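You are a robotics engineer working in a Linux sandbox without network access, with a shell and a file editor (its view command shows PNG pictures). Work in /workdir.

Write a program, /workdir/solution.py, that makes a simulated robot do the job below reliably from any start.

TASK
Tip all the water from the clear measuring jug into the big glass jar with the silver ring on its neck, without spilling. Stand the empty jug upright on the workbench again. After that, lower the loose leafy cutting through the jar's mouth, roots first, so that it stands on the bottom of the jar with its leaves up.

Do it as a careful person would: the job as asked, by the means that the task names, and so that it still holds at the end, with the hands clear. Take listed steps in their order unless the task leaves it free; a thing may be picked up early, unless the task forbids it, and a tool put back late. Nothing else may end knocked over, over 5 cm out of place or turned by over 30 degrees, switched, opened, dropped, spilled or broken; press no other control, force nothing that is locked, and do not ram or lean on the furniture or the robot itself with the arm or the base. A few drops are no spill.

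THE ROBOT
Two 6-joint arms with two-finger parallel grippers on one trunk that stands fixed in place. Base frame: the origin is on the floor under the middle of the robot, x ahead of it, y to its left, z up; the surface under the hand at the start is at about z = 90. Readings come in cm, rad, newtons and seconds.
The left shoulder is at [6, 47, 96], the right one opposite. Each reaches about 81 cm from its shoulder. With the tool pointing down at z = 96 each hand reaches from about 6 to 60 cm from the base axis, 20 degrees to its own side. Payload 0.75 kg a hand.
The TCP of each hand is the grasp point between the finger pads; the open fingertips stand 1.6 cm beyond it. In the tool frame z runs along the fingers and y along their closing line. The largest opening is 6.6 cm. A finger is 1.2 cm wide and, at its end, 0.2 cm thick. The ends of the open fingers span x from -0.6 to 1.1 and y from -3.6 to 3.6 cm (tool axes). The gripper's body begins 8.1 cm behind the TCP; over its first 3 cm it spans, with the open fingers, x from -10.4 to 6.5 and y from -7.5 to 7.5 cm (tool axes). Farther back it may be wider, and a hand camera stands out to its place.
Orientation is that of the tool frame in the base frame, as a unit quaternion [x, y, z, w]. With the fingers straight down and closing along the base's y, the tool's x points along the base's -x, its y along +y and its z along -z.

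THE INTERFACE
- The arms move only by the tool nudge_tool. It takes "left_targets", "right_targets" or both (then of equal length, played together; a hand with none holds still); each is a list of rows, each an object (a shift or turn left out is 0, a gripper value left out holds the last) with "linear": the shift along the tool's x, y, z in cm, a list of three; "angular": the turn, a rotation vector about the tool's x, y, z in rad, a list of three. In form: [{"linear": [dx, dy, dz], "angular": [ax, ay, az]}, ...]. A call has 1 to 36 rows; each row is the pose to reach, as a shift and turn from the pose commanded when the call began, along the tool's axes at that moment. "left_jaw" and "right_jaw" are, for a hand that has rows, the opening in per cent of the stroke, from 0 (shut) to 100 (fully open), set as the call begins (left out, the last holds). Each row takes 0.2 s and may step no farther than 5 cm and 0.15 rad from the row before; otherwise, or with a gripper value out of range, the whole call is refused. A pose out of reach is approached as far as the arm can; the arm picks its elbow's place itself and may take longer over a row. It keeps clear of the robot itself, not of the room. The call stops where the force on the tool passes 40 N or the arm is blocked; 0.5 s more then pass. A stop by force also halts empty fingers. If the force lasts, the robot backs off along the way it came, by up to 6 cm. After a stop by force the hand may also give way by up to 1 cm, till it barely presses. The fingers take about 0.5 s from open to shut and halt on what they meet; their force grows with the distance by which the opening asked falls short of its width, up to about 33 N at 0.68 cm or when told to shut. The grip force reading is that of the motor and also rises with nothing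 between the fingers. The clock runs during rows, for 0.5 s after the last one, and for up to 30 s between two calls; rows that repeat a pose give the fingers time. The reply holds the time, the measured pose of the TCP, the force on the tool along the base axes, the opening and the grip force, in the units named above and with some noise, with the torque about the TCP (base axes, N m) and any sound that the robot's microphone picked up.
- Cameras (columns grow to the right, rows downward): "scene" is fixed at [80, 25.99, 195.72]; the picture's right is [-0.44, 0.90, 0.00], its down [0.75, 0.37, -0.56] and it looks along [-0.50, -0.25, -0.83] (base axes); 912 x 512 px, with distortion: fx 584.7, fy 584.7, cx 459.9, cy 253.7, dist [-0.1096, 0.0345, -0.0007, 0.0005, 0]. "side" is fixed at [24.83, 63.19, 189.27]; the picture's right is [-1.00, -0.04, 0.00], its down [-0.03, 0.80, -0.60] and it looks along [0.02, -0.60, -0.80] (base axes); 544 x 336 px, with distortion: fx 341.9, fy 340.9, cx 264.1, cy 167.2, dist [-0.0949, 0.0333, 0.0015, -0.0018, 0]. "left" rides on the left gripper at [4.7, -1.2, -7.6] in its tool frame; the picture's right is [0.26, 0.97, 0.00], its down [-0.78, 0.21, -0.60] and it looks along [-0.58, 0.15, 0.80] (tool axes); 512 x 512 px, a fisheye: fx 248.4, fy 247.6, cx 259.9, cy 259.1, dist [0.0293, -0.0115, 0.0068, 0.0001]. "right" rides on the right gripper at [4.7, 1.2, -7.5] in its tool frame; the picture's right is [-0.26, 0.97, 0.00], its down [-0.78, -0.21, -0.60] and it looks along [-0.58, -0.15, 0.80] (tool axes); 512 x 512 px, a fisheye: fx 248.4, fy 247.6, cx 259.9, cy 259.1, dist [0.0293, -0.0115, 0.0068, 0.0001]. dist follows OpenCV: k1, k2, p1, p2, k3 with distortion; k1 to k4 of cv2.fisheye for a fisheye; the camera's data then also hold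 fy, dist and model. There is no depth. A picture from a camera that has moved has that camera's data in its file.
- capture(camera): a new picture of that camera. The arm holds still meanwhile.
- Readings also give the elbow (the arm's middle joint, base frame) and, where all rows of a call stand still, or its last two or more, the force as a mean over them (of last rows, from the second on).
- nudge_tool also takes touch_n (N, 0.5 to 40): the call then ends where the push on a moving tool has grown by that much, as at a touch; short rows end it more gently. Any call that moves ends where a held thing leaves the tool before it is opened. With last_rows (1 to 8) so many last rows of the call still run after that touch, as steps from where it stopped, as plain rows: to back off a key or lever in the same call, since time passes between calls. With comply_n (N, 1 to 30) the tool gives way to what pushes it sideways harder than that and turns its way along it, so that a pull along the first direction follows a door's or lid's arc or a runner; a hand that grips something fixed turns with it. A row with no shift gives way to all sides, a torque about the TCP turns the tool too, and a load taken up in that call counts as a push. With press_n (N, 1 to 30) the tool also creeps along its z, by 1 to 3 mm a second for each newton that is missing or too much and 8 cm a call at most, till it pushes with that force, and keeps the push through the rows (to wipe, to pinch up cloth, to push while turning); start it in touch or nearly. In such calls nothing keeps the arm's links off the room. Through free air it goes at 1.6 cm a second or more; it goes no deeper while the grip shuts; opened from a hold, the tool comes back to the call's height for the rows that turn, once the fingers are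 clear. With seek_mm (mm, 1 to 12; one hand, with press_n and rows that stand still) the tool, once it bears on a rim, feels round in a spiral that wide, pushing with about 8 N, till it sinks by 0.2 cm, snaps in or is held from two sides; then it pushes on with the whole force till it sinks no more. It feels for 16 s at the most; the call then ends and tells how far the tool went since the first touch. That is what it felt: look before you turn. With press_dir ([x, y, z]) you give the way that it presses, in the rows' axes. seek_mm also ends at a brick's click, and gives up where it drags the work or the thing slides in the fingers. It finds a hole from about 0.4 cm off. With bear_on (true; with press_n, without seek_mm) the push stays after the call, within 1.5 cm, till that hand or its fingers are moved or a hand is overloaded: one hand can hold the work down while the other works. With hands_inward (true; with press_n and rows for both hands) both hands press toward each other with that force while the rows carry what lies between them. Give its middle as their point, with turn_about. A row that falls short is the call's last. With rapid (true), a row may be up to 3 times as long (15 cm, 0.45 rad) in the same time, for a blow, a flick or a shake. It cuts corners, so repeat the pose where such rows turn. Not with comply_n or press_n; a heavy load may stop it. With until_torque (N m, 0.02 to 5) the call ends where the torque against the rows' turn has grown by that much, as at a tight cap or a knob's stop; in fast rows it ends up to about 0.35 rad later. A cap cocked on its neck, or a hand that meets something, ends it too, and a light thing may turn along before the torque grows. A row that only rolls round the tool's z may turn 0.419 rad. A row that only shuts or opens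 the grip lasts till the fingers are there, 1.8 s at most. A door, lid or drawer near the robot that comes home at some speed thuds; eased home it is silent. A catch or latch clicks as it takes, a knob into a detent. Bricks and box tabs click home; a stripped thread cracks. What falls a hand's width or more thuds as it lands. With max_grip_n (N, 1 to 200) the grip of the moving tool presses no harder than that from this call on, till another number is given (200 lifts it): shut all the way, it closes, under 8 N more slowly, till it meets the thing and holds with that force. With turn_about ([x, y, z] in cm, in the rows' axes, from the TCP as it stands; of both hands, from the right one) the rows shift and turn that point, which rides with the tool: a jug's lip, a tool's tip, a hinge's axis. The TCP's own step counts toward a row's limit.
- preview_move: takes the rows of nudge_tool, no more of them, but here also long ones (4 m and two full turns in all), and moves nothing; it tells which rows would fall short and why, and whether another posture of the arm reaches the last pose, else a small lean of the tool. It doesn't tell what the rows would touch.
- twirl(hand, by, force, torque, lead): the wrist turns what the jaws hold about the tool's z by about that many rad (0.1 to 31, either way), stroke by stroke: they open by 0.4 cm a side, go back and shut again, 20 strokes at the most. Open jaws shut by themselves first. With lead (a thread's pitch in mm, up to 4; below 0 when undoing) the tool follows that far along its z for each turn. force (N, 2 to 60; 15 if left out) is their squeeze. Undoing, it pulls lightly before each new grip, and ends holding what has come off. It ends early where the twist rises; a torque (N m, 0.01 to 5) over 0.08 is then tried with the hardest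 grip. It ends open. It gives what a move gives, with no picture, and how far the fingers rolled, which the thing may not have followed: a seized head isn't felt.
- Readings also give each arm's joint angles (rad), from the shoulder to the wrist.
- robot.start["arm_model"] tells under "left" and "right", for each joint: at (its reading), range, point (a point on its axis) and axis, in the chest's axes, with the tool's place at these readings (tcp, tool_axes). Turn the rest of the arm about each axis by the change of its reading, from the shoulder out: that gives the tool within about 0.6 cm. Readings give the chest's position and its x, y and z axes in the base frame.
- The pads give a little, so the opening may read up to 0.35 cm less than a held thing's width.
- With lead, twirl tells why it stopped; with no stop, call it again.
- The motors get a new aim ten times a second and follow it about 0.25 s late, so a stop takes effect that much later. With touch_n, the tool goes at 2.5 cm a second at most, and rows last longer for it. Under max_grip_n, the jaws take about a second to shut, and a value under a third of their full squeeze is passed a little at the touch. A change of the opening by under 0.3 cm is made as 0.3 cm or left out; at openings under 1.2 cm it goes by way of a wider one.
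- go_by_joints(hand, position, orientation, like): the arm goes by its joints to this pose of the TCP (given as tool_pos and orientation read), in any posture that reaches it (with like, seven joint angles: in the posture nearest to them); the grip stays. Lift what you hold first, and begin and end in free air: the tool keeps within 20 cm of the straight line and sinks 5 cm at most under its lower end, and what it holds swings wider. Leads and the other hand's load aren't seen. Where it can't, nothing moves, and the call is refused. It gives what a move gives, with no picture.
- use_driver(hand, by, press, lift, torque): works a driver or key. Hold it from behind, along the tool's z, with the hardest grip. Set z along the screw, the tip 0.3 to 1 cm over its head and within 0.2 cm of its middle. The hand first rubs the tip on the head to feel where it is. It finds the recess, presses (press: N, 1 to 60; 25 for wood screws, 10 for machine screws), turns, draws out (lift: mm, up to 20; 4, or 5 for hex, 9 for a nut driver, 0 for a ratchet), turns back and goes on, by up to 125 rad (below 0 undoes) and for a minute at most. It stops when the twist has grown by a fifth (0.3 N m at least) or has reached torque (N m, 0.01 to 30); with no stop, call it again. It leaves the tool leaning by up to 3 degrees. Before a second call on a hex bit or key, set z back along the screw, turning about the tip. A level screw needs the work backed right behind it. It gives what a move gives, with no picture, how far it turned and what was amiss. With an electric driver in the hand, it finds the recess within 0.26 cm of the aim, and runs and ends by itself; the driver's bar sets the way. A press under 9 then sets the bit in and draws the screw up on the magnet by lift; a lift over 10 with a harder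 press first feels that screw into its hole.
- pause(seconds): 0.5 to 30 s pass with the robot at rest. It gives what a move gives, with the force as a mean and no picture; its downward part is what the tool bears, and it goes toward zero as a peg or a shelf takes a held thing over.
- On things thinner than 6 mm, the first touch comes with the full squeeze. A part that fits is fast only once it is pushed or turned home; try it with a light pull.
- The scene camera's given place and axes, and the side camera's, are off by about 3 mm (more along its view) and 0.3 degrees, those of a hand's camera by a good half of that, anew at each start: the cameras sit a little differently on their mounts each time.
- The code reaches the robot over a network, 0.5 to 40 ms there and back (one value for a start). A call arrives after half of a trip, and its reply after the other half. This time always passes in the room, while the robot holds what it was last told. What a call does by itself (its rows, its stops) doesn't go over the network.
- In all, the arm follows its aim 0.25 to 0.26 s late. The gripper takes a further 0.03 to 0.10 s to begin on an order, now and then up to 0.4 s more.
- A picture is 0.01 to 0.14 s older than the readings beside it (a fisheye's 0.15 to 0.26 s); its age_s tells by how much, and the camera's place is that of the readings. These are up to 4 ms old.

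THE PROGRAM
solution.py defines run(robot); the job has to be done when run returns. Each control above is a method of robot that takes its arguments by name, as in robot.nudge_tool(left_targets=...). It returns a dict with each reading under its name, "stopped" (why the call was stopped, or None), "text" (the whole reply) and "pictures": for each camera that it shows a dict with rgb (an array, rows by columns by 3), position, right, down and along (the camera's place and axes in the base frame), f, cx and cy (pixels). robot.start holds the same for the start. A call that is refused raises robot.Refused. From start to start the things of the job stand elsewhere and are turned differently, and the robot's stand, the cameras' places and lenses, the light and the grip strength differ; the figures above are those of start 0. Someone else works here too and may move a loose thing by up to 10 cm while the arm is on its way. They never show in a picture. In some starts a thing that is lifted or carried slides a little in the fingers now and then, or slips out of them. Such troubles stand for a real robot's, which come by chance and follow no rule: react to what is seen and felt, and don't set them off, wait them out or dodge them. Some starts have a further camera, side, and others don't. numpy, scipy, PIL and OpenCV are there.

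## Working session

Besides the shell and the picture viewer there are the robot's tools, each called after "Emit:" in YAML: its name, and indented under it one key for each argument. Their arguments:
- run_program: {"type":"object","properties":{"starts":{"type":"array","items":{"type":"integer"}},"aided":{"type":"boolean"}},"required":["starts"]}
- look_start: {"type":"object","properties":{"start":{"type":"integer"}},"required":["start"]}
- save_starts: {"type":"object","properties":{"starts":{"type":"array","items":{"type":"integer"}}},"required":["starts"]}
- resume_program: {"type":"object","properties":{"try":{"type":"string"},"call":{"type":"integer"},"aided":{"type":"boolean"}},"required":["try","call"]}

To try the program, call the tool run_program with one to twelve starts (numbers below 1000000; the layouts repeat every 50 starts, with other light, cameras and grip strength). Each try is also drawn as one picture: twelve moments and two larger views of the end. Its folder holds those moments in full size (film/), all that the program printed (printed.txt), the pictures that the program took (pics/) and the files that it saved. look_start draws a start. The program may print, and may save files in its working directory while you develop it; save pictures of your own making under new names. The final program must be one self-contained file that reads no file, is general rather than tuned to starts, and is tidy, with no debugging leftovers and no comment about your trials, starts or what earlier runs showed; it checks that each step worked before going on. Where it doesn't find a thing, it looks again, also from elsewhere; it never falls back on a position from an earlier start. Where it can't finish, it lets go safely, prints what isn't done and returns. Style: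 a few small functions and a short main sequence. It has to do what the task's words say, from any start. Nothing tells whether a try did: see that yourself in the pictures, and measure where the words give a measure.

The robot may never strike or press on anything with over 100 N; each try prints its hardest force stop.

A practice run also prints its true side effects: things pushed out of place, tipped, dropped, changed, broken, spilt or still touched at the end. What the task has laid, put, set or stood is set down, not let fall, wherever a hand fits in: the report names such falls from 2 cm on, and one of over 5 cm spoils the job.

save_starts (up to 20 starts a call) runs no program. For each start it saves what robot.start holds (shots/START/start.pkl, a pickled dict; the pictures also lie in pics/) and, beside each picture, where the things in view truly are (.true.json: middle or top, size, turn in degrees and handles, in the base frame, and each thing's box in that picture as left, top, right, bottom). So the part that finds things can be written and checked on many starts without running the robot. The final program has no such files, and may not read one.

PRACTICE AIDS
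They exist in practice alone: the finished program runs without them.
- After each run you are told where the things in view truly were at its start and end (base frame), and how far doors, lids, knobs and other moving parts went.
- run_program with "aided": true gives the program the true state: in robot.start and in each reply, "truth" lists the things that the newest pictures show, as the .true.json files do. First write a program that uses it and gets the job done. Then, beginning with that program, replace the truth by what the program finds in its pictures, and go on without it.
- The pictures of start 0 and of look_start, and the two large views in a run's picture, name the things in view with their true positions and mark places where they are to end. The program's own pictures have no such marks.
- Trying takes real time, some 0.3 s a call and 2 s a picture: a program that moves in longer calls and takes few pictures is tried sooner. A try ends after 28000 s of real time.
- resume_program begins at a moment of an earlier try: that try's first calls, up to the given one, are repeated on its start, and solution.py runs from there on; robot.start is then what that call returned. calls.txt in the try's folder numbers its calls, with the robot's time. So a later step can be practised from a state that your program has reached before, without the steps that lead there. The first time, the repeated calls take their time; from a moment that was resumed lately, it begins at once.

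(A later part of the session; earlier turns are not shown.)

```bash
cd /workdir && cat src/e_arm.py src/f_scene.py
```

```text
# ---------------------------------------------------------------- moving

FAST, CAREFUL, SLOW = (3.5, 0.12), (1.6, 0.06), (0.6, 0.03)


def timed(side, path, pace):
    """Rows along a path that start and end gently; `pace` is the most cm and rad in a row.

    The straighter the arm, the more slowly its elbow moves.
    """
    steps, fold = to_vector(inv(path[:-1]) @ path[1:]), solve(side, path)[:, 2]
    elbow = abs(np.diff(fold)) / np.clip(np.minimum(fold[:-1], fold[1:]) - 0.65, 0.15, 1) / FAST[1]
    cost = np.max([norm(steps[:, :3], axis=1) / pace[0], norm(steps[:, 3:], axis=1) / pace[1], elbow], 0)
    spent = np.r_[0, np.cumsum(cost + 1e-6)]
    count = int(spent[-1]) + 3
    speed = np.minimum(np.minimum(np.arange(count) + 1, count - np.arange(count)), 3)
    index = np.interp(spent[-1] * np.cumsum(speed) / speed.sum(), spent, np.arange(len(path)))
    first = np.minimum(index.astype(int), len(steps) - 1)
    return path[first] @ from_vector(steps[first] * (index - first)[:, None])


class Arm:
    """One arm. `bias` leads from the tool's reading to its true pose, `hold` from there to what it holds."""

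    def __init__(self, robot, side):
        self.robot, self.side = robot, side
        self.note(robot.start)
        self.command, self.bias = self.reading, np.eye(4)
        self.mount = inv(self.reading) @ camera_pose(robot.start["pictures"][side])
        self.held, self.hold, self.trail = None, None, []
        self.gape, self.slipped, self.haste = 3.1, False, 1.0

    def note(self, reply):
        rotation = Rotation.from_quat(reply[self.side + "_orientation"]).as_rotvec()
        self.reading = from_vector(np.r_[reply[self.side + "_tool_pos"], rotation])
        self.joints = np.delete(reply[self.side + "_joint angles"], 2) * JOINT_SIGN[self.side]
        self.opening, self.upthrust = reply[self.side + "_grip_width"], reply[self.side + "_ft_force"][2]

    @property
    def pose(self):
        return self.reading @ self.bias

    def balls(self):
        tool = place_balls(self.bias, gripper_balls(self.opening))
        return np.vstack([arm_balls(self.side, self.joints, tool), shoulder_balls(self.side, self.joints)])

    def send(self, poses, **options):
        """One call through commanded poses."""
        rows = [{"linear": v[:3].tolist(), "angular": v[3:].tolist()} for v in to_vector(inv(self.command) @ poses)]
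        reply = self.robot.nudge_tool(**{self.side + "_targets": rows}, **options)
        self.note(reply)
        self.command = self.reading if reply["stopped"] else poses[-1]
        if reply["stopped"]:
            self.slipped = "left the tool" in reply["stopped"]
            self.haste = self.haste if self.slipped else 0.5
            raise Trouble(f"the {self.side} arm was stopped: {reply['stopped']}")

    def play(self, commands, pace):
        rows = timed(self.side, np.concatenate([[self.command], commands]), self.haste * np.array(pace))
        for part in np.array_split(rows, (len(rows) - 1) // min(36, int(2.8 / pace[1])) + 1):
            self.send(part)

    def follow(self, path, pace=CAREFUL):
        """Take the true tool through poses, keeping the lead that the command has on the reading."""
        path = np.reshape(path, (-1, 4, 4)) @ inv(self.bias)
        path[:, :3, 3] += self.command[:3, 3] - self.reading[:3, 3]
        path[:, :3, :3] = self.command[:3, :3] @ self.reading[:3, :3].T @ path[:, :3, :3]
        self.play(path, pace)

    def settle(self, target, within=0.2):
        for _ in range(5):
            miss = to_vector(inv(self.pose) @ target)
            if norm(miss[:3]) < within and norm(miss[3:]) < 4 * within * DEG:
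                break
            self.follow(target, SLOW)

    def swing(self, stops):
        """Go straight from one set of joint angles to the next."""
        joints = np.vstack([np.linspace(a, b, 25)[1:] for a, b in zip([self.joints, *stops], stops)])
        self.play(links(self.side, joints)[2], FAST)

    def jaws(self, opening):
        self.send(np.array([self.command] * 5), **{self.side + "_jaw": 100 * opening / STROKE})


# ---------------------------------------------------------------- what is where

FIXED_DOUBT = [0.25] * 3 + [0.2 * DEG] * 3
HAND_DOUBT = [0.4] * 3 + [2.2 * DEG, 2.2 * DEG, 3.5 * DEG]
MOUNT_DOUBT = [0.05] * 3 + [0.1 * DEG] * 3
STANDING_DOUBT = [0.8, 0.8, 0.1, 0.2 * DEG, 0.2 * DEG, 5 * DEG]
GUESS_DOUBT = [1.8, 1.8, 0.1, 0.2 * DEG, 0.2 * DEG, 6 * DEG]
HOLD_DOUBT = [0.3, 0.15, 0.3] + [3 * DEG] * 3


class Look:
    """Things fitted to a set of pictures, from where they are believed to be or from a guess."""

    def __init__(self, scene, pictures, things, guess=None):
        self.scene, self.frames = scene, {}
        self.hands = {side: Frame(arm.reading @ from_vector(0.7 * to_vector(arm.bias)) @ shift(z=-10), HAND_DOUBT, offset=shift(z=10))
                      for side, arm in scene.arms.items()}
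        balls = np.vstack([arm.balls() for arm in scene.arms.values()])
        self.views = {name: View(picture, self.camera(name, picture), balls) for name, picture in pictures.items()}
        for thing in things:
            arm = scene.holder(thing)
            if guess is not None and thing is things[-1]:
                self.frames[thing] = Frame(guess, GUESS_DOUBT)
            elif arm:
                self.frames[thing] = Frame(np.eye(4), HOLD_DOUBT, self.hands[arm.side], arm.hold)
            else:
                self.frames[thing] = Frame(scene.places[thing], STANDING_DOUBT)
        self.sights = {(thing, name): Sight(view, thing, self.frames[thing])
                       for thing in things for name, view in self.views.items()}
        fit(list(self.sights.values()))

    def camera(self, name, picture):
        if name in self.hands:
            return Frame(self.scene.arms[name].mount, MOUNT_DOUBT, self.hands[name])
        return Frame(camera_pose(picture), FIXED_DOUBT)

    def cameras(self, thing):
        """The cameras that bear the thing out."""
        return [name for name in self.views if self.sights[thing, name].marks]

    def doubts(self, thing):
        """Whether the thing may have been moved: the fixed camera misses it, or one camera alone bears it out."""
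        fixed = self.sights[thing, "scene"]
        return len(self.cameras(thing)) < 2 or (fixed.shown > 0.5 and fixed.support < 0.55)

    def evidence(self, thing):
        pose = self.frames[thing].pose()[None]
        return sum(self.sights[thing, name].shown * (likeness(thing, self.views[name], pose)[0] + self.sights[thing, name].support)
                   for name in self.cameras(thing))

    def keep(self):
        used = {frame for s in self.sights.values() if s.marks for frame in {*s.view.frame.chain()} ^ {*s.frame.chain()}}
        for side, arm in self.scene.arms.items():
            if self.hands[side] in used:
                arm.bias = inv(arm.reading) @ self.hands[side].pose()
        for thing, frame in self.frames.items():
            if frame.parent:
                self.scene.holder(thing).hold = inv(frame.parent.pose()) @ frame.pose()
            else:
                self.scene.places[thing] = upright(frame.pose())
        return self


class Scene:
    """The two arms and where the things are believed to be."""

    def __init__(self, robot):
        self.robot = robot
        self.arms = {side: Arm(robot, side) for side in SHOULDER}
        self.eye = np.array(robot.start["pictures"]["scene"]["position"])
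        self.places, self.tried = {}, []

    def where(self, thing):
        holder = self.holder(thing)
        return holder.pose @ holder.hold if holder else self.places[thing]

    def holder(self, thing):
        return next((arm for arm in self.arms.values() if arm.held is thing), None)

    def other(self, arm):
        return next(other for other in self.arms.values() if other is not arm)

    def travel(self, arm, goal):
        if np.max(abs(goal - arm.joints)) > 0.06:
            arm.swing(route(Room(self, arm.side), arm.joints, goal, arm.opening))

    def capture(self):
        reply = self.robot.pause(seconds=0.5)
        for arm in self.arms.values():
            arm.note(reply)
        return {name: self.robot.capture(camera=name)["pictures"][name] for name in ("scene", *self.arms)}

    def look(self, thing):
        """Measure the thing and the jar afresh; gives the cameras that see the thing."""
        pictures = self.capture()
        look = Look(self, pictures, [JAR, thing])
        if any([self.find(pictures, other) for other in (JAR, thing) if look.doubts(other) and not self.holder(other)]):
            look = Look(self, pictures, [JAR, thing])
        if not look.cameras(JAR) and any(look.sights[JAR, name].shown > 0.7 for name in pictures):
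            raise Trouble("the jar is not where it was")
        return look.keep().cameras(thing)

    def find(self, pictures, thing):
        """Search the pictures for a standing thing; it counts as found where two cameras agree."""
        things = [JAR, thing] if JAR in self.places and thing is not JAR else [thing]
        guesses = [pose for view in Look(self, pictures, []).views.values() for pose in candidates(thing, view)]
        guesses += [self.places[thing]] if thing in self.places else []
        best = max((Look(self, pictures, things, guess) for guess in guesses), key=lambda look: look.evidence(thing))
        return len(best.cameras(thing)) > 1 and best.evidence(thing) > 1.2 and best.keep()
```

```bash
cd /workdir && cat src/g_plan.py src/h_steps.py
```

```text
# ---------------------------------------------------------------- planning

APPROACH, LIFT = 7.0, 6.0
Plan = namedtuple("Plan", "score arm grasp way joints")
NO_PLAN = Plan(0, None, None, None, None)


class Room:
    """What one arm has to keep clear of. Behind the things the bench may be cluttered."""

    def __init__(self, scene, side, but=None):
        self.side = side
        self.balls = np.vstack([arm.balls() for arm in scene.arms.values() if arm.side != side]
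                               + [place_balls(scene.where(thing), thing.balls) for thing in scene.places if thing is not but])
        self.back = max([pose[0, 3] for pose in scene.places.values()], default=35)

    def around(self, balls):
        x, z, radius = balls[..., 0], balls[..., 2], balls[..., 3]
        floor = BENCH + np.clip(x + radius - self.back - 7, 0.5, 11)
        walls = np.min([z - radius - floor, self.back + 22 - x - radius, 160 - z - radius], 0).min(-1)
        return np.minimum(gap(balls, self.balls), walls)

    def clearance(self, joints, opening):
        balls = arm_balls(self.side, joints, gripper_balls(opening))
        return np.minimum(self.around(balls), gap(balls[..., 6:, :], shoulder_balls(self.side, joints)))


def route(room, start, goal, opening):
    """Joints to pass on a short, clear way; close to its ends, less room will do."""
    rng, share = np.random.default_rng(0), np.linspace(0, 1, 14)[:, None]
    ends = np.array([start, goal])
    tips, least = links(room.side, ends)[2][:, :3, 3], room.clearance(ends, opening) - 0.3
    for wanted, spread in (5, 0), (5, 0.2), (5, 0.4), (5, 0.7), (3.5, 0.4), (3.5, 0.7), (2, 0.4), (2, 0.7):
        vias = start + np.array([[1 / 3], [2 / 3]]) * (goal - start)
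        if spread:
            vias = ends + rng.uniform(0, 0.5, (150, 2, 1)) * (ends[::-1] - ends) + rng.normal(0, spread, (150, 2, 6))
        stops = np.insert(np.clip(vias, LOWEST + 0.1, HIGHEST - 0.1).reshape(-1, 2, 6), [0, 2], ends, 1)
        joints = stops[:, :-1, None] + share * np.diff(stops, axis=1)[:, :, None]
        from_ends = norm(links(room.side, joints)[2][..., None, :3, 3] - tips, axis=-1)
        needed = np.minimum((least + 0.2 * from_ends).min(-1), wanted)
        clear = np.all((room.clearance(joints, opening) >= needed) & (ease_of(joints) >= min(*ease_of(ends), 0)), (1, 2))
        if clear.any():
            stops = min(stops[clear], key=lambda s: norm(np.diff(s, axis=0), axis=1).sum())
            return stops[1:] if spread else stops[-1:]
    raise Trouble(f"no clear way for the {room.side} arm")


def best_plan(scene, thing, grasps, ways, free):
    """The best arm, grasp and way for the thing; grasps and ways are given as (cost, poses).

    The thing itself has to be clear of the room in the slice `free` of its way. Grasps that were tried cost more.
    """
    holder, best = scene.holder(thing), NO_PLAN
    grasps = [(0, inv(holder.hold))] if holder else grasps
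    cost = np.add.outer([cost for cost, _ in ways],
                        [cost + 0.5 * sum(grasp is tried for tried in scene.tried) for cost, grasp in grasps])
    tools = np.array([way for _, way in ways])[:, None] @ np.array([grasp for _, grasp in grasps])[:, None]
    tools = np.concatenate([tools[:, :, :1] @ shift(z=0 if holder else -APPROACH), tools], 2)
    for arm in [holder] if holder else scene.arms.values():
        room, joints = Room(scene, arm.side, but=thing), solve(arm.side, tools)
        bound = np.minimum(ease_of(joints).min(-1) + (0.2 if holder else 0), 1) * np.exp(-cost)
        for w, g in zip(*np.unravel_index(np.argsort(-bound, None)[:600], bound.shape)):
            if bound[w, g] <= best.score:
                break
            load = place_balls(ways[w][1], thing.balls)
            clear = min(room.clearance(joints[w, g], 3.0).min(), room.around(load[free]).min(initial=9) + 1,
                        gap(load, shoulder_balls(arm.side, joints[w, g, 1:])).min())
            score = bound[w, g] * min((clear - (-0.5 if holder else 0.5)) / 2, 1)
            if score > best.score:
                best = Plan(score, arm, grasps[g][1], ways[w][1], joints[w, g])
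    return best


def aimed(point, azimuth, dip):
    """The tool at a point, pointing along `azimuth` and down by `dip`, with its camera below the fingers."""
    return shift(*point) @ turn("z", azimuth) @ turn("y", np.pi / 2 + dip)


def handle_grasps():
    """The fingers come from one side, slanted downward, and pinch the flat of the handle's upright bar."""
    return [((abs(dip - 25) / 40) ** 2, aimed((9.5, -0.6 * way, min(9.7, 10.9 - dip / 24)), way * np.pi / 2, dip * DEG))
            for dip, way in product(range(5, 56, 10), (1, -1))]


def top_grasps():
    """The fingers come from above and pinch the top of the handle: enough to slide the jug, not to lift it."""
    return [(abs(dip - 90) / 100, aimed((9.1, 0, 12.4), np.pi, dip * DEG) @ turn("z", roll))
            for dip, roll in product(range(45, 121, 15), (0, np.pi))]


def pouring(jar, bearing, tilt):
    """The jug tipped by `tilt` with its lip over the jar's mouth and its body toward `bearing`."""
    back = np.interp(tilt / DEG, [10, 40, 52], [9.0, 2.8, 1.1])
    above = np.interp(tilt / DEG, [10, 40, 52, 62, 75], [3.5, 4.2, 3.7, 2.9, 2.3])
    return (standing(*jar[:2, 3], bearing) @ shift(back, 0, JAR_HEIGHT + above)
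            @ turn("y", -tilt) @ shift(*-LIP))


def carrying(jug, jar, bearing, twist):
    """The jug's way from the bench round the jar to where tipping begins, as it turns by `twist`."""
    end = pouring(jar, bearing, 10 * DEG)
    polar = [complex(*(pose[:2, 3] - jar[:2, 3])) for pose in (jug, end)]
    share = np.linspace(0, 1, POUR.carry - 1)
    spot = polar[0] * (polar[1] / polar[0]) ** share
    height = np.interp(share, [0, 1], [BENCH + LIFT, end[2, 3]])
    across = (shift(jar[0, 3] + spot.real, jar[1, 3] + spot.imag, height)
              @ turn("z", heading(jug) + share * twist) @ turn("y", -10 * DEG * share))
    return np.concatenate([[jug], across])


def pour_ways(jug, jar):
    tilts = np.linspace(20, 102, 9) * DEG
    return [(abs(twist) / 15, np.concatenate([carrying(jug, jar, heading(jug) + twist, twist),
                                              pouring(jar, heading(jug) + twist, tilts)]))
            for twist in np.arange(-280, 281, 8) * DEG]


def stem_grasps():
    """The fingers pinch the upright stem below its leaf or, for more reach, the bare stem that bends over."""
    upright = [(abs(dip - 22) / 100 + abs(off) / 400, aimed((-0.1, -0.55, 21.0), (201 + off) * DEG, dip * DEG))
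               for off, dip in product(range(-90, 91, 15), (2, 12, 22, 32))]
    return upright + [(1.0, aimed((-9.0, -2.65, 20.4), 9 * DEG, dip * DEG)) for dip in (-10, 5, 20, 35, 50)]


def over_jar(jar, yaw, height):
    """The cutting upright on the jar's axis, with its roots so high above the bench."""
    return standing(*jar[:2, 3], yaw) @ shift(z=height)


def plant_ways(cutting, jar):
    share = np.linspace(0, 1, PLANT.carry - 1)
    spots = cutting[:2, 3] + share[:, None] * (jar[:2, 3] - cutting[:2, 3])
    heights = np.interp(-norm(spots - jar[:2, 3], axis=1), [-16, -10], [LIFT, JAR_HEIGHT + 2.2])
    return [(abs(twist) / 15, np.concatenate([
        [cutting], standing(*spots.T, heading(cutting) + share * twist) @ shift(z=heights),
        over_jar(jar, heading(cutting) + twist, np.linspace(JAR_HEIGHT, JAR_FLOOR, 5))]))
        for twist in np.arange(-200, 201, 10) * DEG]


# A way reaches the jar after `carry` poses. At pose `key`, the other hand's camera has to see the points `watched`.
Job = namedtuple("Job", "thing grasps loose_grasps ways carry key watched")
POUR = Job(JUG, handle_grasps(), top_grasps(), pour_ways, 14, 18, JUG.lines.points)
PLANT = Job(CUTTING, stem_grasps(), stem_grasps(), plant_ways, 11, 10, np.vstack([curve(stem[:4], 0.6) for stem in STEMS]))


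def job_plan(scene, job, start=None):
    ways = job.ways(scene.where(job.thing) if start is None else start, scene.places[JAR])
    return best_plan(scene, job.thing, job.grasps, ways, slice(1, job.carry))


def shifting_ways(scene, job, least):
    """Ways to turn the thing on the bench, and to draw it a little aside, till its job scores over `least`."""
    start, others = scene.places[job.thing], np.vstack([place_balls(pose, thing.balls) for thing, pose in scene.places.items()
                                                        if thing is not job.thing])
    share, ways = np.linspace(0, 1, 10), []
    for aside, twist in product((0, 5, -5, 10, -10), np.array([-130, -90, -60, -35, 0, 35, 60, 90, 130]) * DEG):
        way = shift(0, aside * share, 0.2 * (share > 0)) @ start @ turn("z", twist * share)
        gaps = gap(place_balls(way, job.thing.balls), others)
        score = job_plan(scene, job, way[-1]).score if gaps.min() >= min(gaps[0], 1.5) else 0
        if score > least:
            ways.append((abs(aside) / 12 + abs(twist) / 3 - np.log(score), way))
    return ways


def lookout(scene, arm, points, hiding, busy):
    """Joints from which this hand's camera sees the points past `hiding` balls, and keeps off `busy` balls."""
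    room, target = Room(scene, arm.side), (points.min(0) + points.max(0)) / 2
    room.balls = np.vstack([room.balls, busy.reshape(-1, 4)])
    azimuth, dip, distance, roll, off = grid(np.arange(0, 360, 15) * DEG, np.array([25, 38, 50, 62]) * DEG,
                                             [26, 33, 41], [0, np.pi], np.array([5, 18, 40]) * DEG)
    tools = aimed(target, azimuth, dip) @ shift(z=-distance) @ turn("z", roll) @ turn("y", off) @ shift(*-arm.mount[:3, 3])
    eyes, joints = tools @ arm.mount, solve(arm.side, tools[:, None])[:, 0]
    crossing = norm(np.cross((eyes[:, :3, 3] - target) / distance[:, None], scene.eye - target), axis=1) / norm(scene.eye - target)
    cost = distance / 40 + off / 3 + abs(dip - 50 * DEG) + (1 - crossing)
    best, bound = (0, arm.joints), np.minimum(ease_of(joints), 1) * np.exp(-cost)
    for i in np.argsort(-bound):
        if bound[i] <= best[0]:
            break
        balls, local = arm_balls(arm.side, joints[i], gripper_balls(STROKE)), place(inv(eyes[i]), points)
        seen = np.mean(unhidden(eyes[i, :3, 3], points, np.vstack([balls, hiding])) & (local[:, 2] > 0.6 * norm(local, axis=1)))
        score = bound[i] * min((room.clearance(joints[i], STROKE) - 2.5) / 2, 1)
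        score *= seen ** 3 * (0.1 + unhidden(scene.eye, points, balls).mean()) / 1.1
        if score > best[0]:
            best = score, joints[i]
    return best[1]


# ---------------------------------------------------------------- the steps

RAISED = np.array([0, -0.5, 1.38, 0, 1.9, 0])
SURVEYS = np.array([[0.5, -0.58, 1.47, 0, 1.88, -1.0], [0.65, -0.15, 1.1, 0.2, 1.93, -0.6],
                    [1.3, -0.2, 0.98, -0.3, 1.93, 0.6]])


def park(scene, posture=SURVEYS[0]):
    for arm in scene.arms.values():
        scene.travel(arm, posture * JOINT_SIGN[arm.side])


def survey(scene, things):
    """Look over the bench, from one posture after another, till the things are found."""
    for posture in SURVEYS:
        park(scene, posture)
        pictures = scene.capture()
        things = [thing for thing in things if not scene.find(pictures, thing)]
        if not things:
            return park(scene)
    raise Trouble(f"the {things[0].name} is not to be found")


def differs(pose, other, by):
    change = to_vector(inv(pose) @ other)
    return norm(change[:3]) > by or norm(change[3:]) > 7 * by * DEG


def off_axis(scene, thing):
    return norm((scene.where(thing) - scene.places[JAR])[:2, 3])


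def grip(scene, thing, plan):
    """Close in on the thing by the hand's own camera, and shut the fingers on it."""
    arm = plan.arm
    scene.tried.append(plan.grasp)
    arm.gape = 4.2 if thing is JUG and plan.grasp[2, 3] > 11 else 3.1
    arm.jaws(arm.gape)
    scene.travel(arm, plan.joints[0])
    for distance in 3.7, 2.8, -0.3:
        if arm.side not in scene.look(thing) or differs(scene.places[thing], plan.way[0], 2.2):
            raise Trouble(f"the {thing.name} is not where it was")
        target = scene.places[thing] @ plan.grasp @ shift(z=-distance)
        arm.follow(target)
        arm.settle(target, 0.3)
    arm.jaws(0)
    if arm.opening < thing.thickness:
        raise Trouble(f"the fingers missed the {thing.name}")
    arm.held, arm.hold, arm.trail = thing, inv(arm.pose) @ scene.places[thing], [scene.places[thing]]


def carry(arm, poses, pace=CAREFUL):
    """Take the held thing through poses, and remember the way."""
    arm.trail += list(np.reshape(poses, (-1, 4, 4)))
    arm.follow(poses @ inv(arm.hold), pace)


def watch(scene, arm, closely=False):
    """Measure the held thing and the jar afresh; gives whether the jar stands where it stood."""
    jar, cameras = scene.places[JAR], scene.look(arm.held)
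    if arm.opening < arm.held.thickness or not cameras or (closely and cameras == [arm.side]):
        raise Trouble(f"the {arm.held.name} is not seen in the fingers")
    return not differs(scene.places[JAR], jar, 2)


def watch_at_jar(scene, arm, closely):
    if not watch(scene, arm, closely):
        raise Trouble("the jar has moved")


def release(scene, arm):
    if arm.held:
        scene.places[arm.held] = upright(scene.where(arm.held))
    arm.held, arm.slipped, start = None, False, arm.pose
    arm.jaws(arm.gape)
    for distance in 1.5, 3.5, APPROACH:
        arm.follow(start @ shift(z=-distance))


def set_down(scene, arm, spot):
    """Lower the held thing till it pushes on the spot harder than friction does, let go and draw back."""
    arm.follow(shift(z=2.2) @ spot @ inv(arm.hold))
    friction = arm.upthrust
    with suppress(Trouble):
        scene.look(arm.held)
    arm.settle(shift(z=1.2) @ spot @ inv(arm.hold), 0.3)
    for _ in range(12):
        height = scene.where(arm.held)[2, 3] - spot[2, 3]
        if height < -1 or arm.upthrust > np.interp(height, [0.3, 1.5], [friction + 3, 25]):
            break
        arm.follow(shift(z=height - 0.4) @ spot @ inv(arm.hold), SLOW)
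    release(scene, arm)


def put_back(scene, arm):
    """Take the held thing back, a little above the way it came, and stand it down."""
    trail = np.array(arm.trail)
    away = norm(to_vector(inv(scene.where(arm.held)) @ trail) * [1, 1, 1, 10, 10, 10], axis=1)
    back = shift(z=1.5) @ trail[1:away.argmin()][::-1] @ inv(arm.hold)
    for first in range(0, len(back), 6):
        arm.follow(back[first:first + 6])
    set_down(scene, arm, trail[0])


def turn_round(scene, job, score):
    """Slide and turn the thing on the bench, if that gives its job a much better score."""
    ways = shifting_ways(scene, job, 3 * score)
    plan = best_plan(scene, job.thing, job.loose_grasps, ways, slice(0)) if ways else NO_PLAN
    if plan.score:
        grip(scene, job.thing, plan)
        for poses in np.array_split(plan.way[1:], 3):
            carry(plan.arm, poses, (1.0, 0.06))
        release(scene, plan.arm)
        survey(scene, [job.thing])


def post_lookout(scene, job, plan):
    """Bring the free hand's camera to where it sees the work at the jar."""
    other = scene.other(plan.arm)
    points = np.vstack([place(scene.places[JAR], JAR.lines.points), place(plan.way[job.key], job.watched)])
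    working = arm_balls(plan.arm.side, plan.joints[1:], gripper_balls(1))
    busy = np.concatenate([working, place_balls(plan.way, job.thing.balls)], 1)
    other.jaws(STROKE)
    scene.travel(other, lookout(scene, other, points, working[job.key], busy))


def fetch(scene, job):
    """Lift the thing and bring it to the jar; gives the arm and the heading that the thing has there."""
    plan = job_plan(scene, job)
    if plan.score < 0.06:
        turn_round(scene, job, plan.score)
        plan = job_plan(scene, job)
    if not plan.score:
        raise Trouble(f"the {job.thing.name} is out of reach")
    arm = plan.arm
    grip(scene, job.thing, plan)
    carry(arm, plan.way[1])
    arm.settle(plan.way[1] @ inv(arm.hold), 1.5)
    watch(scene, arm)
    for _ in range(3):
        plan = job_plan(scene, job)
        if not plan.score:
            break
        post_lookout(scene, job, plan)
        for leg in np.array_split(plan.way[2:job.carry], 2):
            if not watch(scene, arm):
                break
            carry(arm, leg)
        else:
            if watch(scene, arm):
                return arm, heading(plan.way[job.carry])
    raise Trouble(f"there is no way to bring the {job.thing.name} to the jar")


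def pour(scene):
    survey(scene, [JAR, JUG, CUTTING])
    arm, bearing = fetch(scene, POUR)
    for tilt in range(14, 103, 4):
        carry(arm, pouring(scene.places[JAR], bearing, tilt * DEG), (0.4, 0.012) if tilt > 50 else (0.9, 0.04))
        if tilt in (22, 34, 46, 58, 70, 82, 102):
            watch_at_jar(scene, arm, closely=tilt == 34)
    scene.robot.pause(seconds=3)
    if lean(scene.where(JUG)) < 93 * DEG:
        raise Trouble("the jug does not tip far enough")


def stand_jug(scene):
    if scene.holder(JUG):
        put_back(scene, scene.holder(JUG))
    park(scene)
    if not scene.look(JUG):
        survey(scene, [JUG])


def pass_mouth(scene, arm, yaw):
    """Centre the roots over the jar's mouth, and lower them through it."""
    for within in np.linspace(0.3, 0.7, 6):
        arm.settle(over_jar(scene.places[JAR], yaw, JAR_HEIGHT + 1.4) @ inv(arm.hold))
        watch_at_jar(scene, arm, closely=True)
        if off_axis(scene, CUTTING) < within:
            for height in JAR_HEIGHT + 0.2, JAR_HEIGHT - 0.8, JAR_HEIGHT - 1.8, JAR_HEIGHT - 3.3:
                arm.follow(over_jar(scene.places[JAR], yaw, height) @ inv(arm.hold), SLOW)
            watch_at_jar(scene, arm, closely=False)
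            if scene.where(CUTTING)[2, 3] < BENCH + JAR_HEIGHT - 1.6:
                return
    raise Trouble("the roots do not pass the jar's mouth")


def plant(scene):
    survey(scene, [JAR, CUTTING])
    if off_axis(scene, CUTTING) < 3:
        return
    arm, yaw = fetch(scene, PLANT)
    pass_mouth(scene, arm, yaw)
    arm.trail = [over_jar(scene.places[JAR], yaw, JAR_FLOOR)]
    arm.follow(over_jar(scene.places[JAR], yaw, 7) @ inv(arm.hold))
    watch_at_jar(scene, arm, closely=False)
    set_down(scene, arm, over_jar(scene.places[JAR], yaw, JAR_FLOOR))
    seen = scene.look(CUTTING)
    park(scene)
    if not seen or off_axis(scene, CUTTING) > 3:
        raise Trouble("the cutting is not seen standing in the jar")


def lost(scene, arm):
    """Whether the thing has left the fingers."""
    if arm.slipped or arm.opening < arm.held.thickness:
        return True
    return arm.held is CUTTING and not scene.look(CUTTING) and scene.find(scene.capture(), CUTTING)


def let_go(scene):
    """Stand down whatever is held, see where the things are now, and draw back the hands."""
    for arm in scene.arms.values():
        if arm.held and not lost(scene, arm):
            put_back(scene, arm)
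        elif arm.opening < arm.gape - 1:
            release(scene, arm)
    pictures = scene.capture()
    for thing in list(scene.places):
        scene.find(pictures, thing)
    park(scene)


def succeeds(step, scene):
    try:
        step(scene)
    except (Trouble, scene.robot.Refused) as trouble:
        print(f"{step.__name__.replace('_', ' ')}: {trouble}")
        return False
    return True


def attempt(step, scene):
    """Do a step; after a trouble, let go and begin it anew."""
    for _ in range(4):
        if succeeds(step, scene):
            return True
        if not any(succeeds(let_go, scene) for _ in range(3)):
            break
    return False


def raise_hands(scene):
    park(scene, RAISED)


def run(robot):
    scene, steps = Scene(robot), [raise_hands, pour, stand_jug, plant]
    while steps and attempt(steps[0], scene):
        steps.pop(0)
    if steps:
        print("Not done:", ", ".join(step.__name__.replace("_", " ") for step in steps))
```

```bash
cd /workdir && cat dev/h.py && cat dev/sub.py dev/snap.py dev/lg.py && ls runs
```

```text
# ---- debugging harness
import pickle, time, inspect
np.set_printoptions(precision=2, suppress=True, linewidth=220)
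NAMES = {JUG: 'measuring jug', JAR: 'big mason jar', CUTTING: 'pothos cutting'}
OFF = {JUG: (-1.5, 0, 0), JAR: (0, 0, 0), CUTTING: (4.5, 2, 0)}
MID = {JUG: 7.22, JAR: 8.7, CUTTING: 13.9}
def tpose(T, th, prior=None):
    t = T[NAMES[th]]
    if prior is None: return standing(t['centre'][0], t['centre'][1], 0 if th is JAR else t['yaw'] * DEG) @ shift(*OFF[th]) @ shift(z=t['foot_top_z'][0] - 90)
    c = -np.array(OFF[th], float) + [0, 0, MID[th]]
    def res(v):
        p = prior @ from_vector(v); r = list((place(p, c[None])[0] - t['centre']) / .03) + [(lean(p) / DEG - t['tilt']) / .5] + list(v[3:] / DEG / [1.0 if th is JUG else 5, 5, 5])
        if t['tilt'] < 60 and th is not JAR: r.append(wrap(heading(p) - t['yaw'] * DEG) / DEG / .5)
        if th is JUG: r += list((place(p, np.array([[9.6, 0, 8.0]]))[0] - t['handles'][0]) / .05)
        return r
    return prior @ from_vector(least_squares(res, np.full(6, 1e-3)).x)
def vec(p): v = to_vector(p); return np.r_[v[:3], v[3:] / DEG]
def sup(sights): return ' '.join(f'{t.name[:3]}/{c[0]}:{s.support:.2f}*{s.shown:.1f}' for (t, c), s in sights.items() if s.shown > .05)
def stack(): return '>'.join(f.function for f in inspect.stack()[::-1] if f.function in ('pour', 'plant', 'stand_jug', 'fetch', 'grip', 'set_down', 'survey', 'let_go', 'turn_round'))
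def say(*a): print(*a, file=open('log.txt', 'a'))
class Spy:
    def __init__(s, robot):
        s.r = robot; s.start = robot.start; s.Refused = robot.Refused; s.T = {}; s.n = 0; s.t = 0; s.see(robot.start); s.shots = {c: 0 for c in robot.start['pictures']}; s.snaps = []; s.log = []
    def see(s, r):
        for t in r.get('truth', []):
            if t['name'] in NAMES.values():
                old = s.T.get(t['name']); s.T[t['name']] = t
                if old and norm(np.subtract(old['centre'], t['centre'])) > .25 and not (SC and SC[0].holder({v: k for k, v in NAMES.items()}[t['name']])): say('  !! moved', s.n, t['name'], old['centre'], old['yaw'], '->', t['centre'], t['yaw'], 'tilt', t['tilt'])
        s.t = r.get('t', s.t)
    def __getattr__(s, k):
        def f(**a):
            s.n += 1; r = getattr(s.r, k)(**a); s.see(r)
            for c, p in r.get('pictures', {}).items():
                s.shots[c] = s.shots.get(c, 0) + 1; p['id'] = (c, s.shots[c]); p['box'] = {t['name']: t.get('box') for t in r.get('truth', []) if t['name'] in NAMES.values()}
            s.log.append((k, a, {x: y for x, y in r.items() if x not in ('pictures', 'truth', 'text')}))
            extra = [l for l in r['text'].split('\n') if not l.startswith(('left_', 'right_', 't:', 'chest', 'left joints allow', 'right joints allow', 'taken', 'stops so far'))]
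            if extra: say('  !! call', s.n, k, stack(), extra)
            return r
        return f
SC = []; _capture, _keep, _run, _init, _plan = Scene.capture, Look.keep, run, Scene.__init__, best_plan
def init(sc, robot): _init(sc, robot); SC.append(sc)
def capture(sc):
    P = _capture(sc); s = sc.robot
    s.snaps.append(dict(tag=stack(), n=s.n, pics={c: p['id'] for c, p in P.items()}, box={c: p['box'] for c, p in P.items()}, T=dict(s.T), places={t.name: p for t, p in sc.places.items()},
        arms={k: dict({f: getattr(a, f) for f in ('reading', 'joints', 'opening', 'bias', 'hold', 'mount', 'command')}, held=a.held and a.held.name) for k, a in sc.arms.items()}))
    pickle.dump(s.snaps, open('snaps.pkl', 'wb')); pickle.dump(s.log, open('log.pkl', 'wb'))
    return P
def keep(look):
    sc = look.scene; s = sc.robot; th = list(look.frames)[-1]; arm = look.frames[th].parent and sc.holder(th); before = sc.where(th) if arm else None
    cheat = CHEAT and th is not CUTTING
    if not cheat: _keep(look)
    est = look.frames[th].pose(); txt = f'{len(s.snaps) - 1} n{s.n} t{s.t:.0f} {stack()} {sup(look.sights)} ev {look.evidence(th):.1f}'
    if NAMES[th] in s.T and NAMES[JAR] in s.T and JAR in look.frames:
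        jar, tj = look.frames[JAR].pose()[:3, 3], tpose(s.T, JAR)[:3, 3]
        if arm:
            tr = tpose(s.T, th, before if th is JUG else est); pt = (LIP if th is JUG else np.zeros(3))[None]; rel = place(tr, pt)[0] - tj
            txt += f' | tilt {lean(tr) / DEG:.0f} true {rel} err {place(est, pt)[0] - jar - rel} was {place(before, pt)[0] - sc.places[JAR][:3, 3] - rel} rot {vec(inv(tr) @ est)[3:].round()} w {arm.opening}'
        else: txt += f' | err {vec(inv(tpose(s.T, th)) @ est)[[0, 1, 2, 5]]} jar {(jar - tj)[:2]}'
    txt += ' b ' + ' '.join(str(vec(inv(a.reading) @ look.hands[k].pose()).round(1)) for k, a in sc.arms.items() if look.hands[k].error.any() and (not arm or a is arm))
    say(txt)
    if cheat:
        for t in look.frames:
            if not sc.holder(t): sc.places[t] = tpose(s.T, t)
    return look
def best_plan(*a):
    p = _plan(*a)
    if 'shifting_ways' not in [f.function for f in inspect.stack()]: say('  plan', a[1].name, round(float(p.score), 2), p.score and (p.arm.side, p.grasp[:3, 3], round(-np.arcsin(p.grasp[2, 2]) / DEG), round(heading(p.way[-1] @ turn('y', lean(p.way[-1]))) / DEG)))
    return p
Scene.__init__, Scene.capture, Look.keep = init, capture, keep
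if CHEAT:
    _cameras = Look.cameras
    Look.cameras = lambda look, th: list(look.views) if th is not CUTTING and 'find' not in [f.function for f in inspect.stack()] else _cameras(look, th)
_release = release
def release(sc, arm):
    s = sc.robot; th = arm.held
    if th and NAMES[th] in s.T: say('  release', th.name, 'est z %.2f' % (sc.where(th)[2, 3] - 90), 'true', s.T[NAMES[th]]['foot_top_z'][0] - 90, 'tilt', s.T[NAMES[th]]['tilt'], 'Fz', [r[arm.side + '_ft_force'][2] for k, a, r in s.log[-14:] if k == 'nudge_tool'])
    _release(sc, arm)
def run(robot):
    t = time.time(); spy = Spy(robot); _run(spy); say('end', spy.n, 't', spy.t, 'real', round(time.time() - t), [(t['centre'], t['yaw'], t['tilt']) for t in spy.T.values()])
def sub(p,a,b):
    p='/workdir/src/'+[f for f in __import__('os').listdir('/workdir/src') if f.startswith(p)][0]
    s=open(p).read(); assert s.count(a)==1,(p,a,s.count(a)); open(p,'w').write(s.replace(a,b))
import os; os.environ['OMP_NUM_THREADS']=os.environ['OPENBLAS_NUM_THREADS']='1'
import cv2; cv2.setNumThreads(1)
import glob as _g, pickle, json, sys
for _f in sorted(_g.glob('/workdir/src/[a-z]_*.py')): exec(compile(open(_f).read(),_f,'exec'))
_h=open('/workdir/dev/h.py').read(); exec(_h[:_h.index('def stack')])
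BY={t.name:t for t in NAMES}
def snaps(run):
    S=pickle.load(open(f'/workdir/runs/{run}/snaps.pkl','rb'))
    for i,s in enumerate(S): s['run']=run; s['i']=i
    return S
def pic(run,pid):
    f=sorted(_g.glob(f'/workdir/runs/{run}/pics/*_{pid[0]}.png'))[pid[1]]
    p=json.load(open(f[:-3]+'json')); p['rgb']=cv2.imread(f)[...,::-1]; return p
def restore(s):
    sc=Scene.__new__(Scene); sc.arms={}; sc.places={BY[k]:v for k,v in s['places'].items()}
    for k,d in s['arms'].items():
        a=Arm.__new__(Arm); a.__dict__.update(d); a.side=k; a.held=BY.get(d['held']); sc.arms[k]=a
    P={c:pic(s['run'],i) for c,i in s['pics'].items()}; sc.eye=np.array(P['scene']['position']) if 'scene' in P else None
    return sc,P
def draw(sights,rgb,S=400,pad=12,gain=1.3,box=None,full=False):
    U=np.vstack([s.view.pixels(place(s.local(),s.lines.points)) for s in sights]); U=np.clip(U,0,sights[0].view.size)
    lo,hi=U.min(0),U.max(0); c=(lo+hi)/2; h=(hi-lo).max()/2+pad
    if full: c=sights[0].view.size/2; h=256
    k=S/(2*h); M=np.array([[k,0,-(c[0]-h)*k],[0,k,-(c[1]-h)*k]])
    o=np.clip(cv2.warpAffine(np.ascontiguousarray(rgb[...,::-1]),M,(S,S),flags=cv2.INTER_CUBIC)*float(gain),0,255).astype(np.uint8)
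    for s in sights:
        P=place(s.local(),s.lines.points); w=np.zeros(len(P))
        if s.marks: w[s.marks[0]]=s.marks[3]*(1+s.view.trace(s.lines,s.local())[2][s.marks[0]]/4)
        for p,v,ww in zip((s.view.pixels(P)-(c-h))*k,s.view.sees(P),w):
            cv2.circle(o,(int(round(p[0]*16)),int(round(p[1]*16))),14,((0,255,0) if ww>.6 else (0,0,255)) if v else (255,0,0),-1,cv2.LINE_AA,4)
    if box: a,b=(np.reshape(box,(2,2))-(c-h))*k; cv2.rectangle(o,tuple(int(x) for x in a),tuple(int(x) for x in b),(255,0,255),1)
    return o
def label(o,t): cv2.putText(o,t,(3,14),0,.45,(0,255,255),1,cv2.LINE_AA); return o
def sheet(ims,n,name='a'):
    ims=list(ims)
    while len(ims)%n: ims.append(ims[0]*0)
    cv2.imwrite('/workdir/pics/'+name+'.png',np.vstack([np.hstack(ims[i:i+n]) for i in range(0,len(ims),n)]))
def relook(s,th,truth=False):
    sc,P=restore(s)
    for t in NAMES:
        if t not in sc.places or (truth and not sc.holder(t)): sc.places[t]=tpose(s['T'],t)
    return Look(sc,P,[JAR,th] if th is not JAR else [JAR]),P
def show(run,items,n=4,S=380,**kw):
    SS=snaps(run); ims=[]
    for i,th,cams in items:
        L,P=relook(SS[i],th)
        for c in cams:
            c={'s':'scene','l':'left','r':'right'}[c]; X=[L.sights[th,c]]+([L.sights[JAR,c]] if L.sights[JAR,c].shown>.5 and th is not JAR else [])
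            ims.append(label(draw(X,P[c]['rgb'],S,box=SS[i]['box'][c].get(NAMES[th]),**kw),f"{i} {c} "+' '.join(f'{x.support:.2f}' for x in X)))
    sheet(ims,n); return ims
import sys,re,glob
# lg.py run : compact digest of logs
for f in sorted(glob.glob(f'/workdir/runs/{sys.argv[1]}*/log.txt')):
    L=open(f).read().split('\n'); name=f.split('/')[-2]
    num=lambda s:[float(x) for x in s.split()]
    pour=[];pl=[];own=[];notes=[];plans=[];errs=[]
    for l in L:
        m=re.search(r'tilt (\d+) true \[(.*?)\] err \[(.*?)\] was \[(.*?)\]',l)
        if m:
            t=int(m[1]); r=num(m[2]); e=num(m[3])
            if ' pour ' in l and t>42: pour.append(f'{t}:{(r[0]**2+r[1]**2)**.5:.1f}/{r[2]-17.4:.1f}'); errs.append((e[0]**2+e[1]**2)**.5)
            if re.search(r' plant(>set_down)? ',l): pl.append(f'{(r[0]**2+r[1]**2)**.5:.1f}/{r[2]:.1f}')
        if l.startswith('  plan'): plans.append(re.sub(r'array\(|\)|\s+|\(|\'','',l.replace('plan','')).replace('0.0','0')[:60])
        if '!!' in l or 'release' in l: notes.append(l.strip()[:170])
    print(name, L[-2][:30] if len(L)>1 else ''); print('  plans',' '.join(plans)); print('  pour',' '.join(pour),'maxerr %.1f'%max(errs,default=0),'| plant',' '.join(pl))
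    for n in notes[:int(sys.argv[2]) if len(sys.argv)>2 else 6]: print('  ',n)
    p=open(f.replace('log.txt','printed.txt')).read().strip()
    if p: print('  PRINT',p[:400].replace('\n',' // '))
003_start0
004_start13
005_start4
006_start4
007_start18
008_start13
008_start7
009_start12
009_start21
009_start3
009_start9
010_start21
011_start21
012_start3
013_start0
013_start1
013_start26
013_start29
013_start6
013_start9
014_start0
014_start1
014_start26
014_start29
014_start6
014_start9
015_start10
015_start11
015_start12
015_start13
015_start14
015_start2
015_start26
015_start3
015_start4
015_start5
015_start7
015_start8
```

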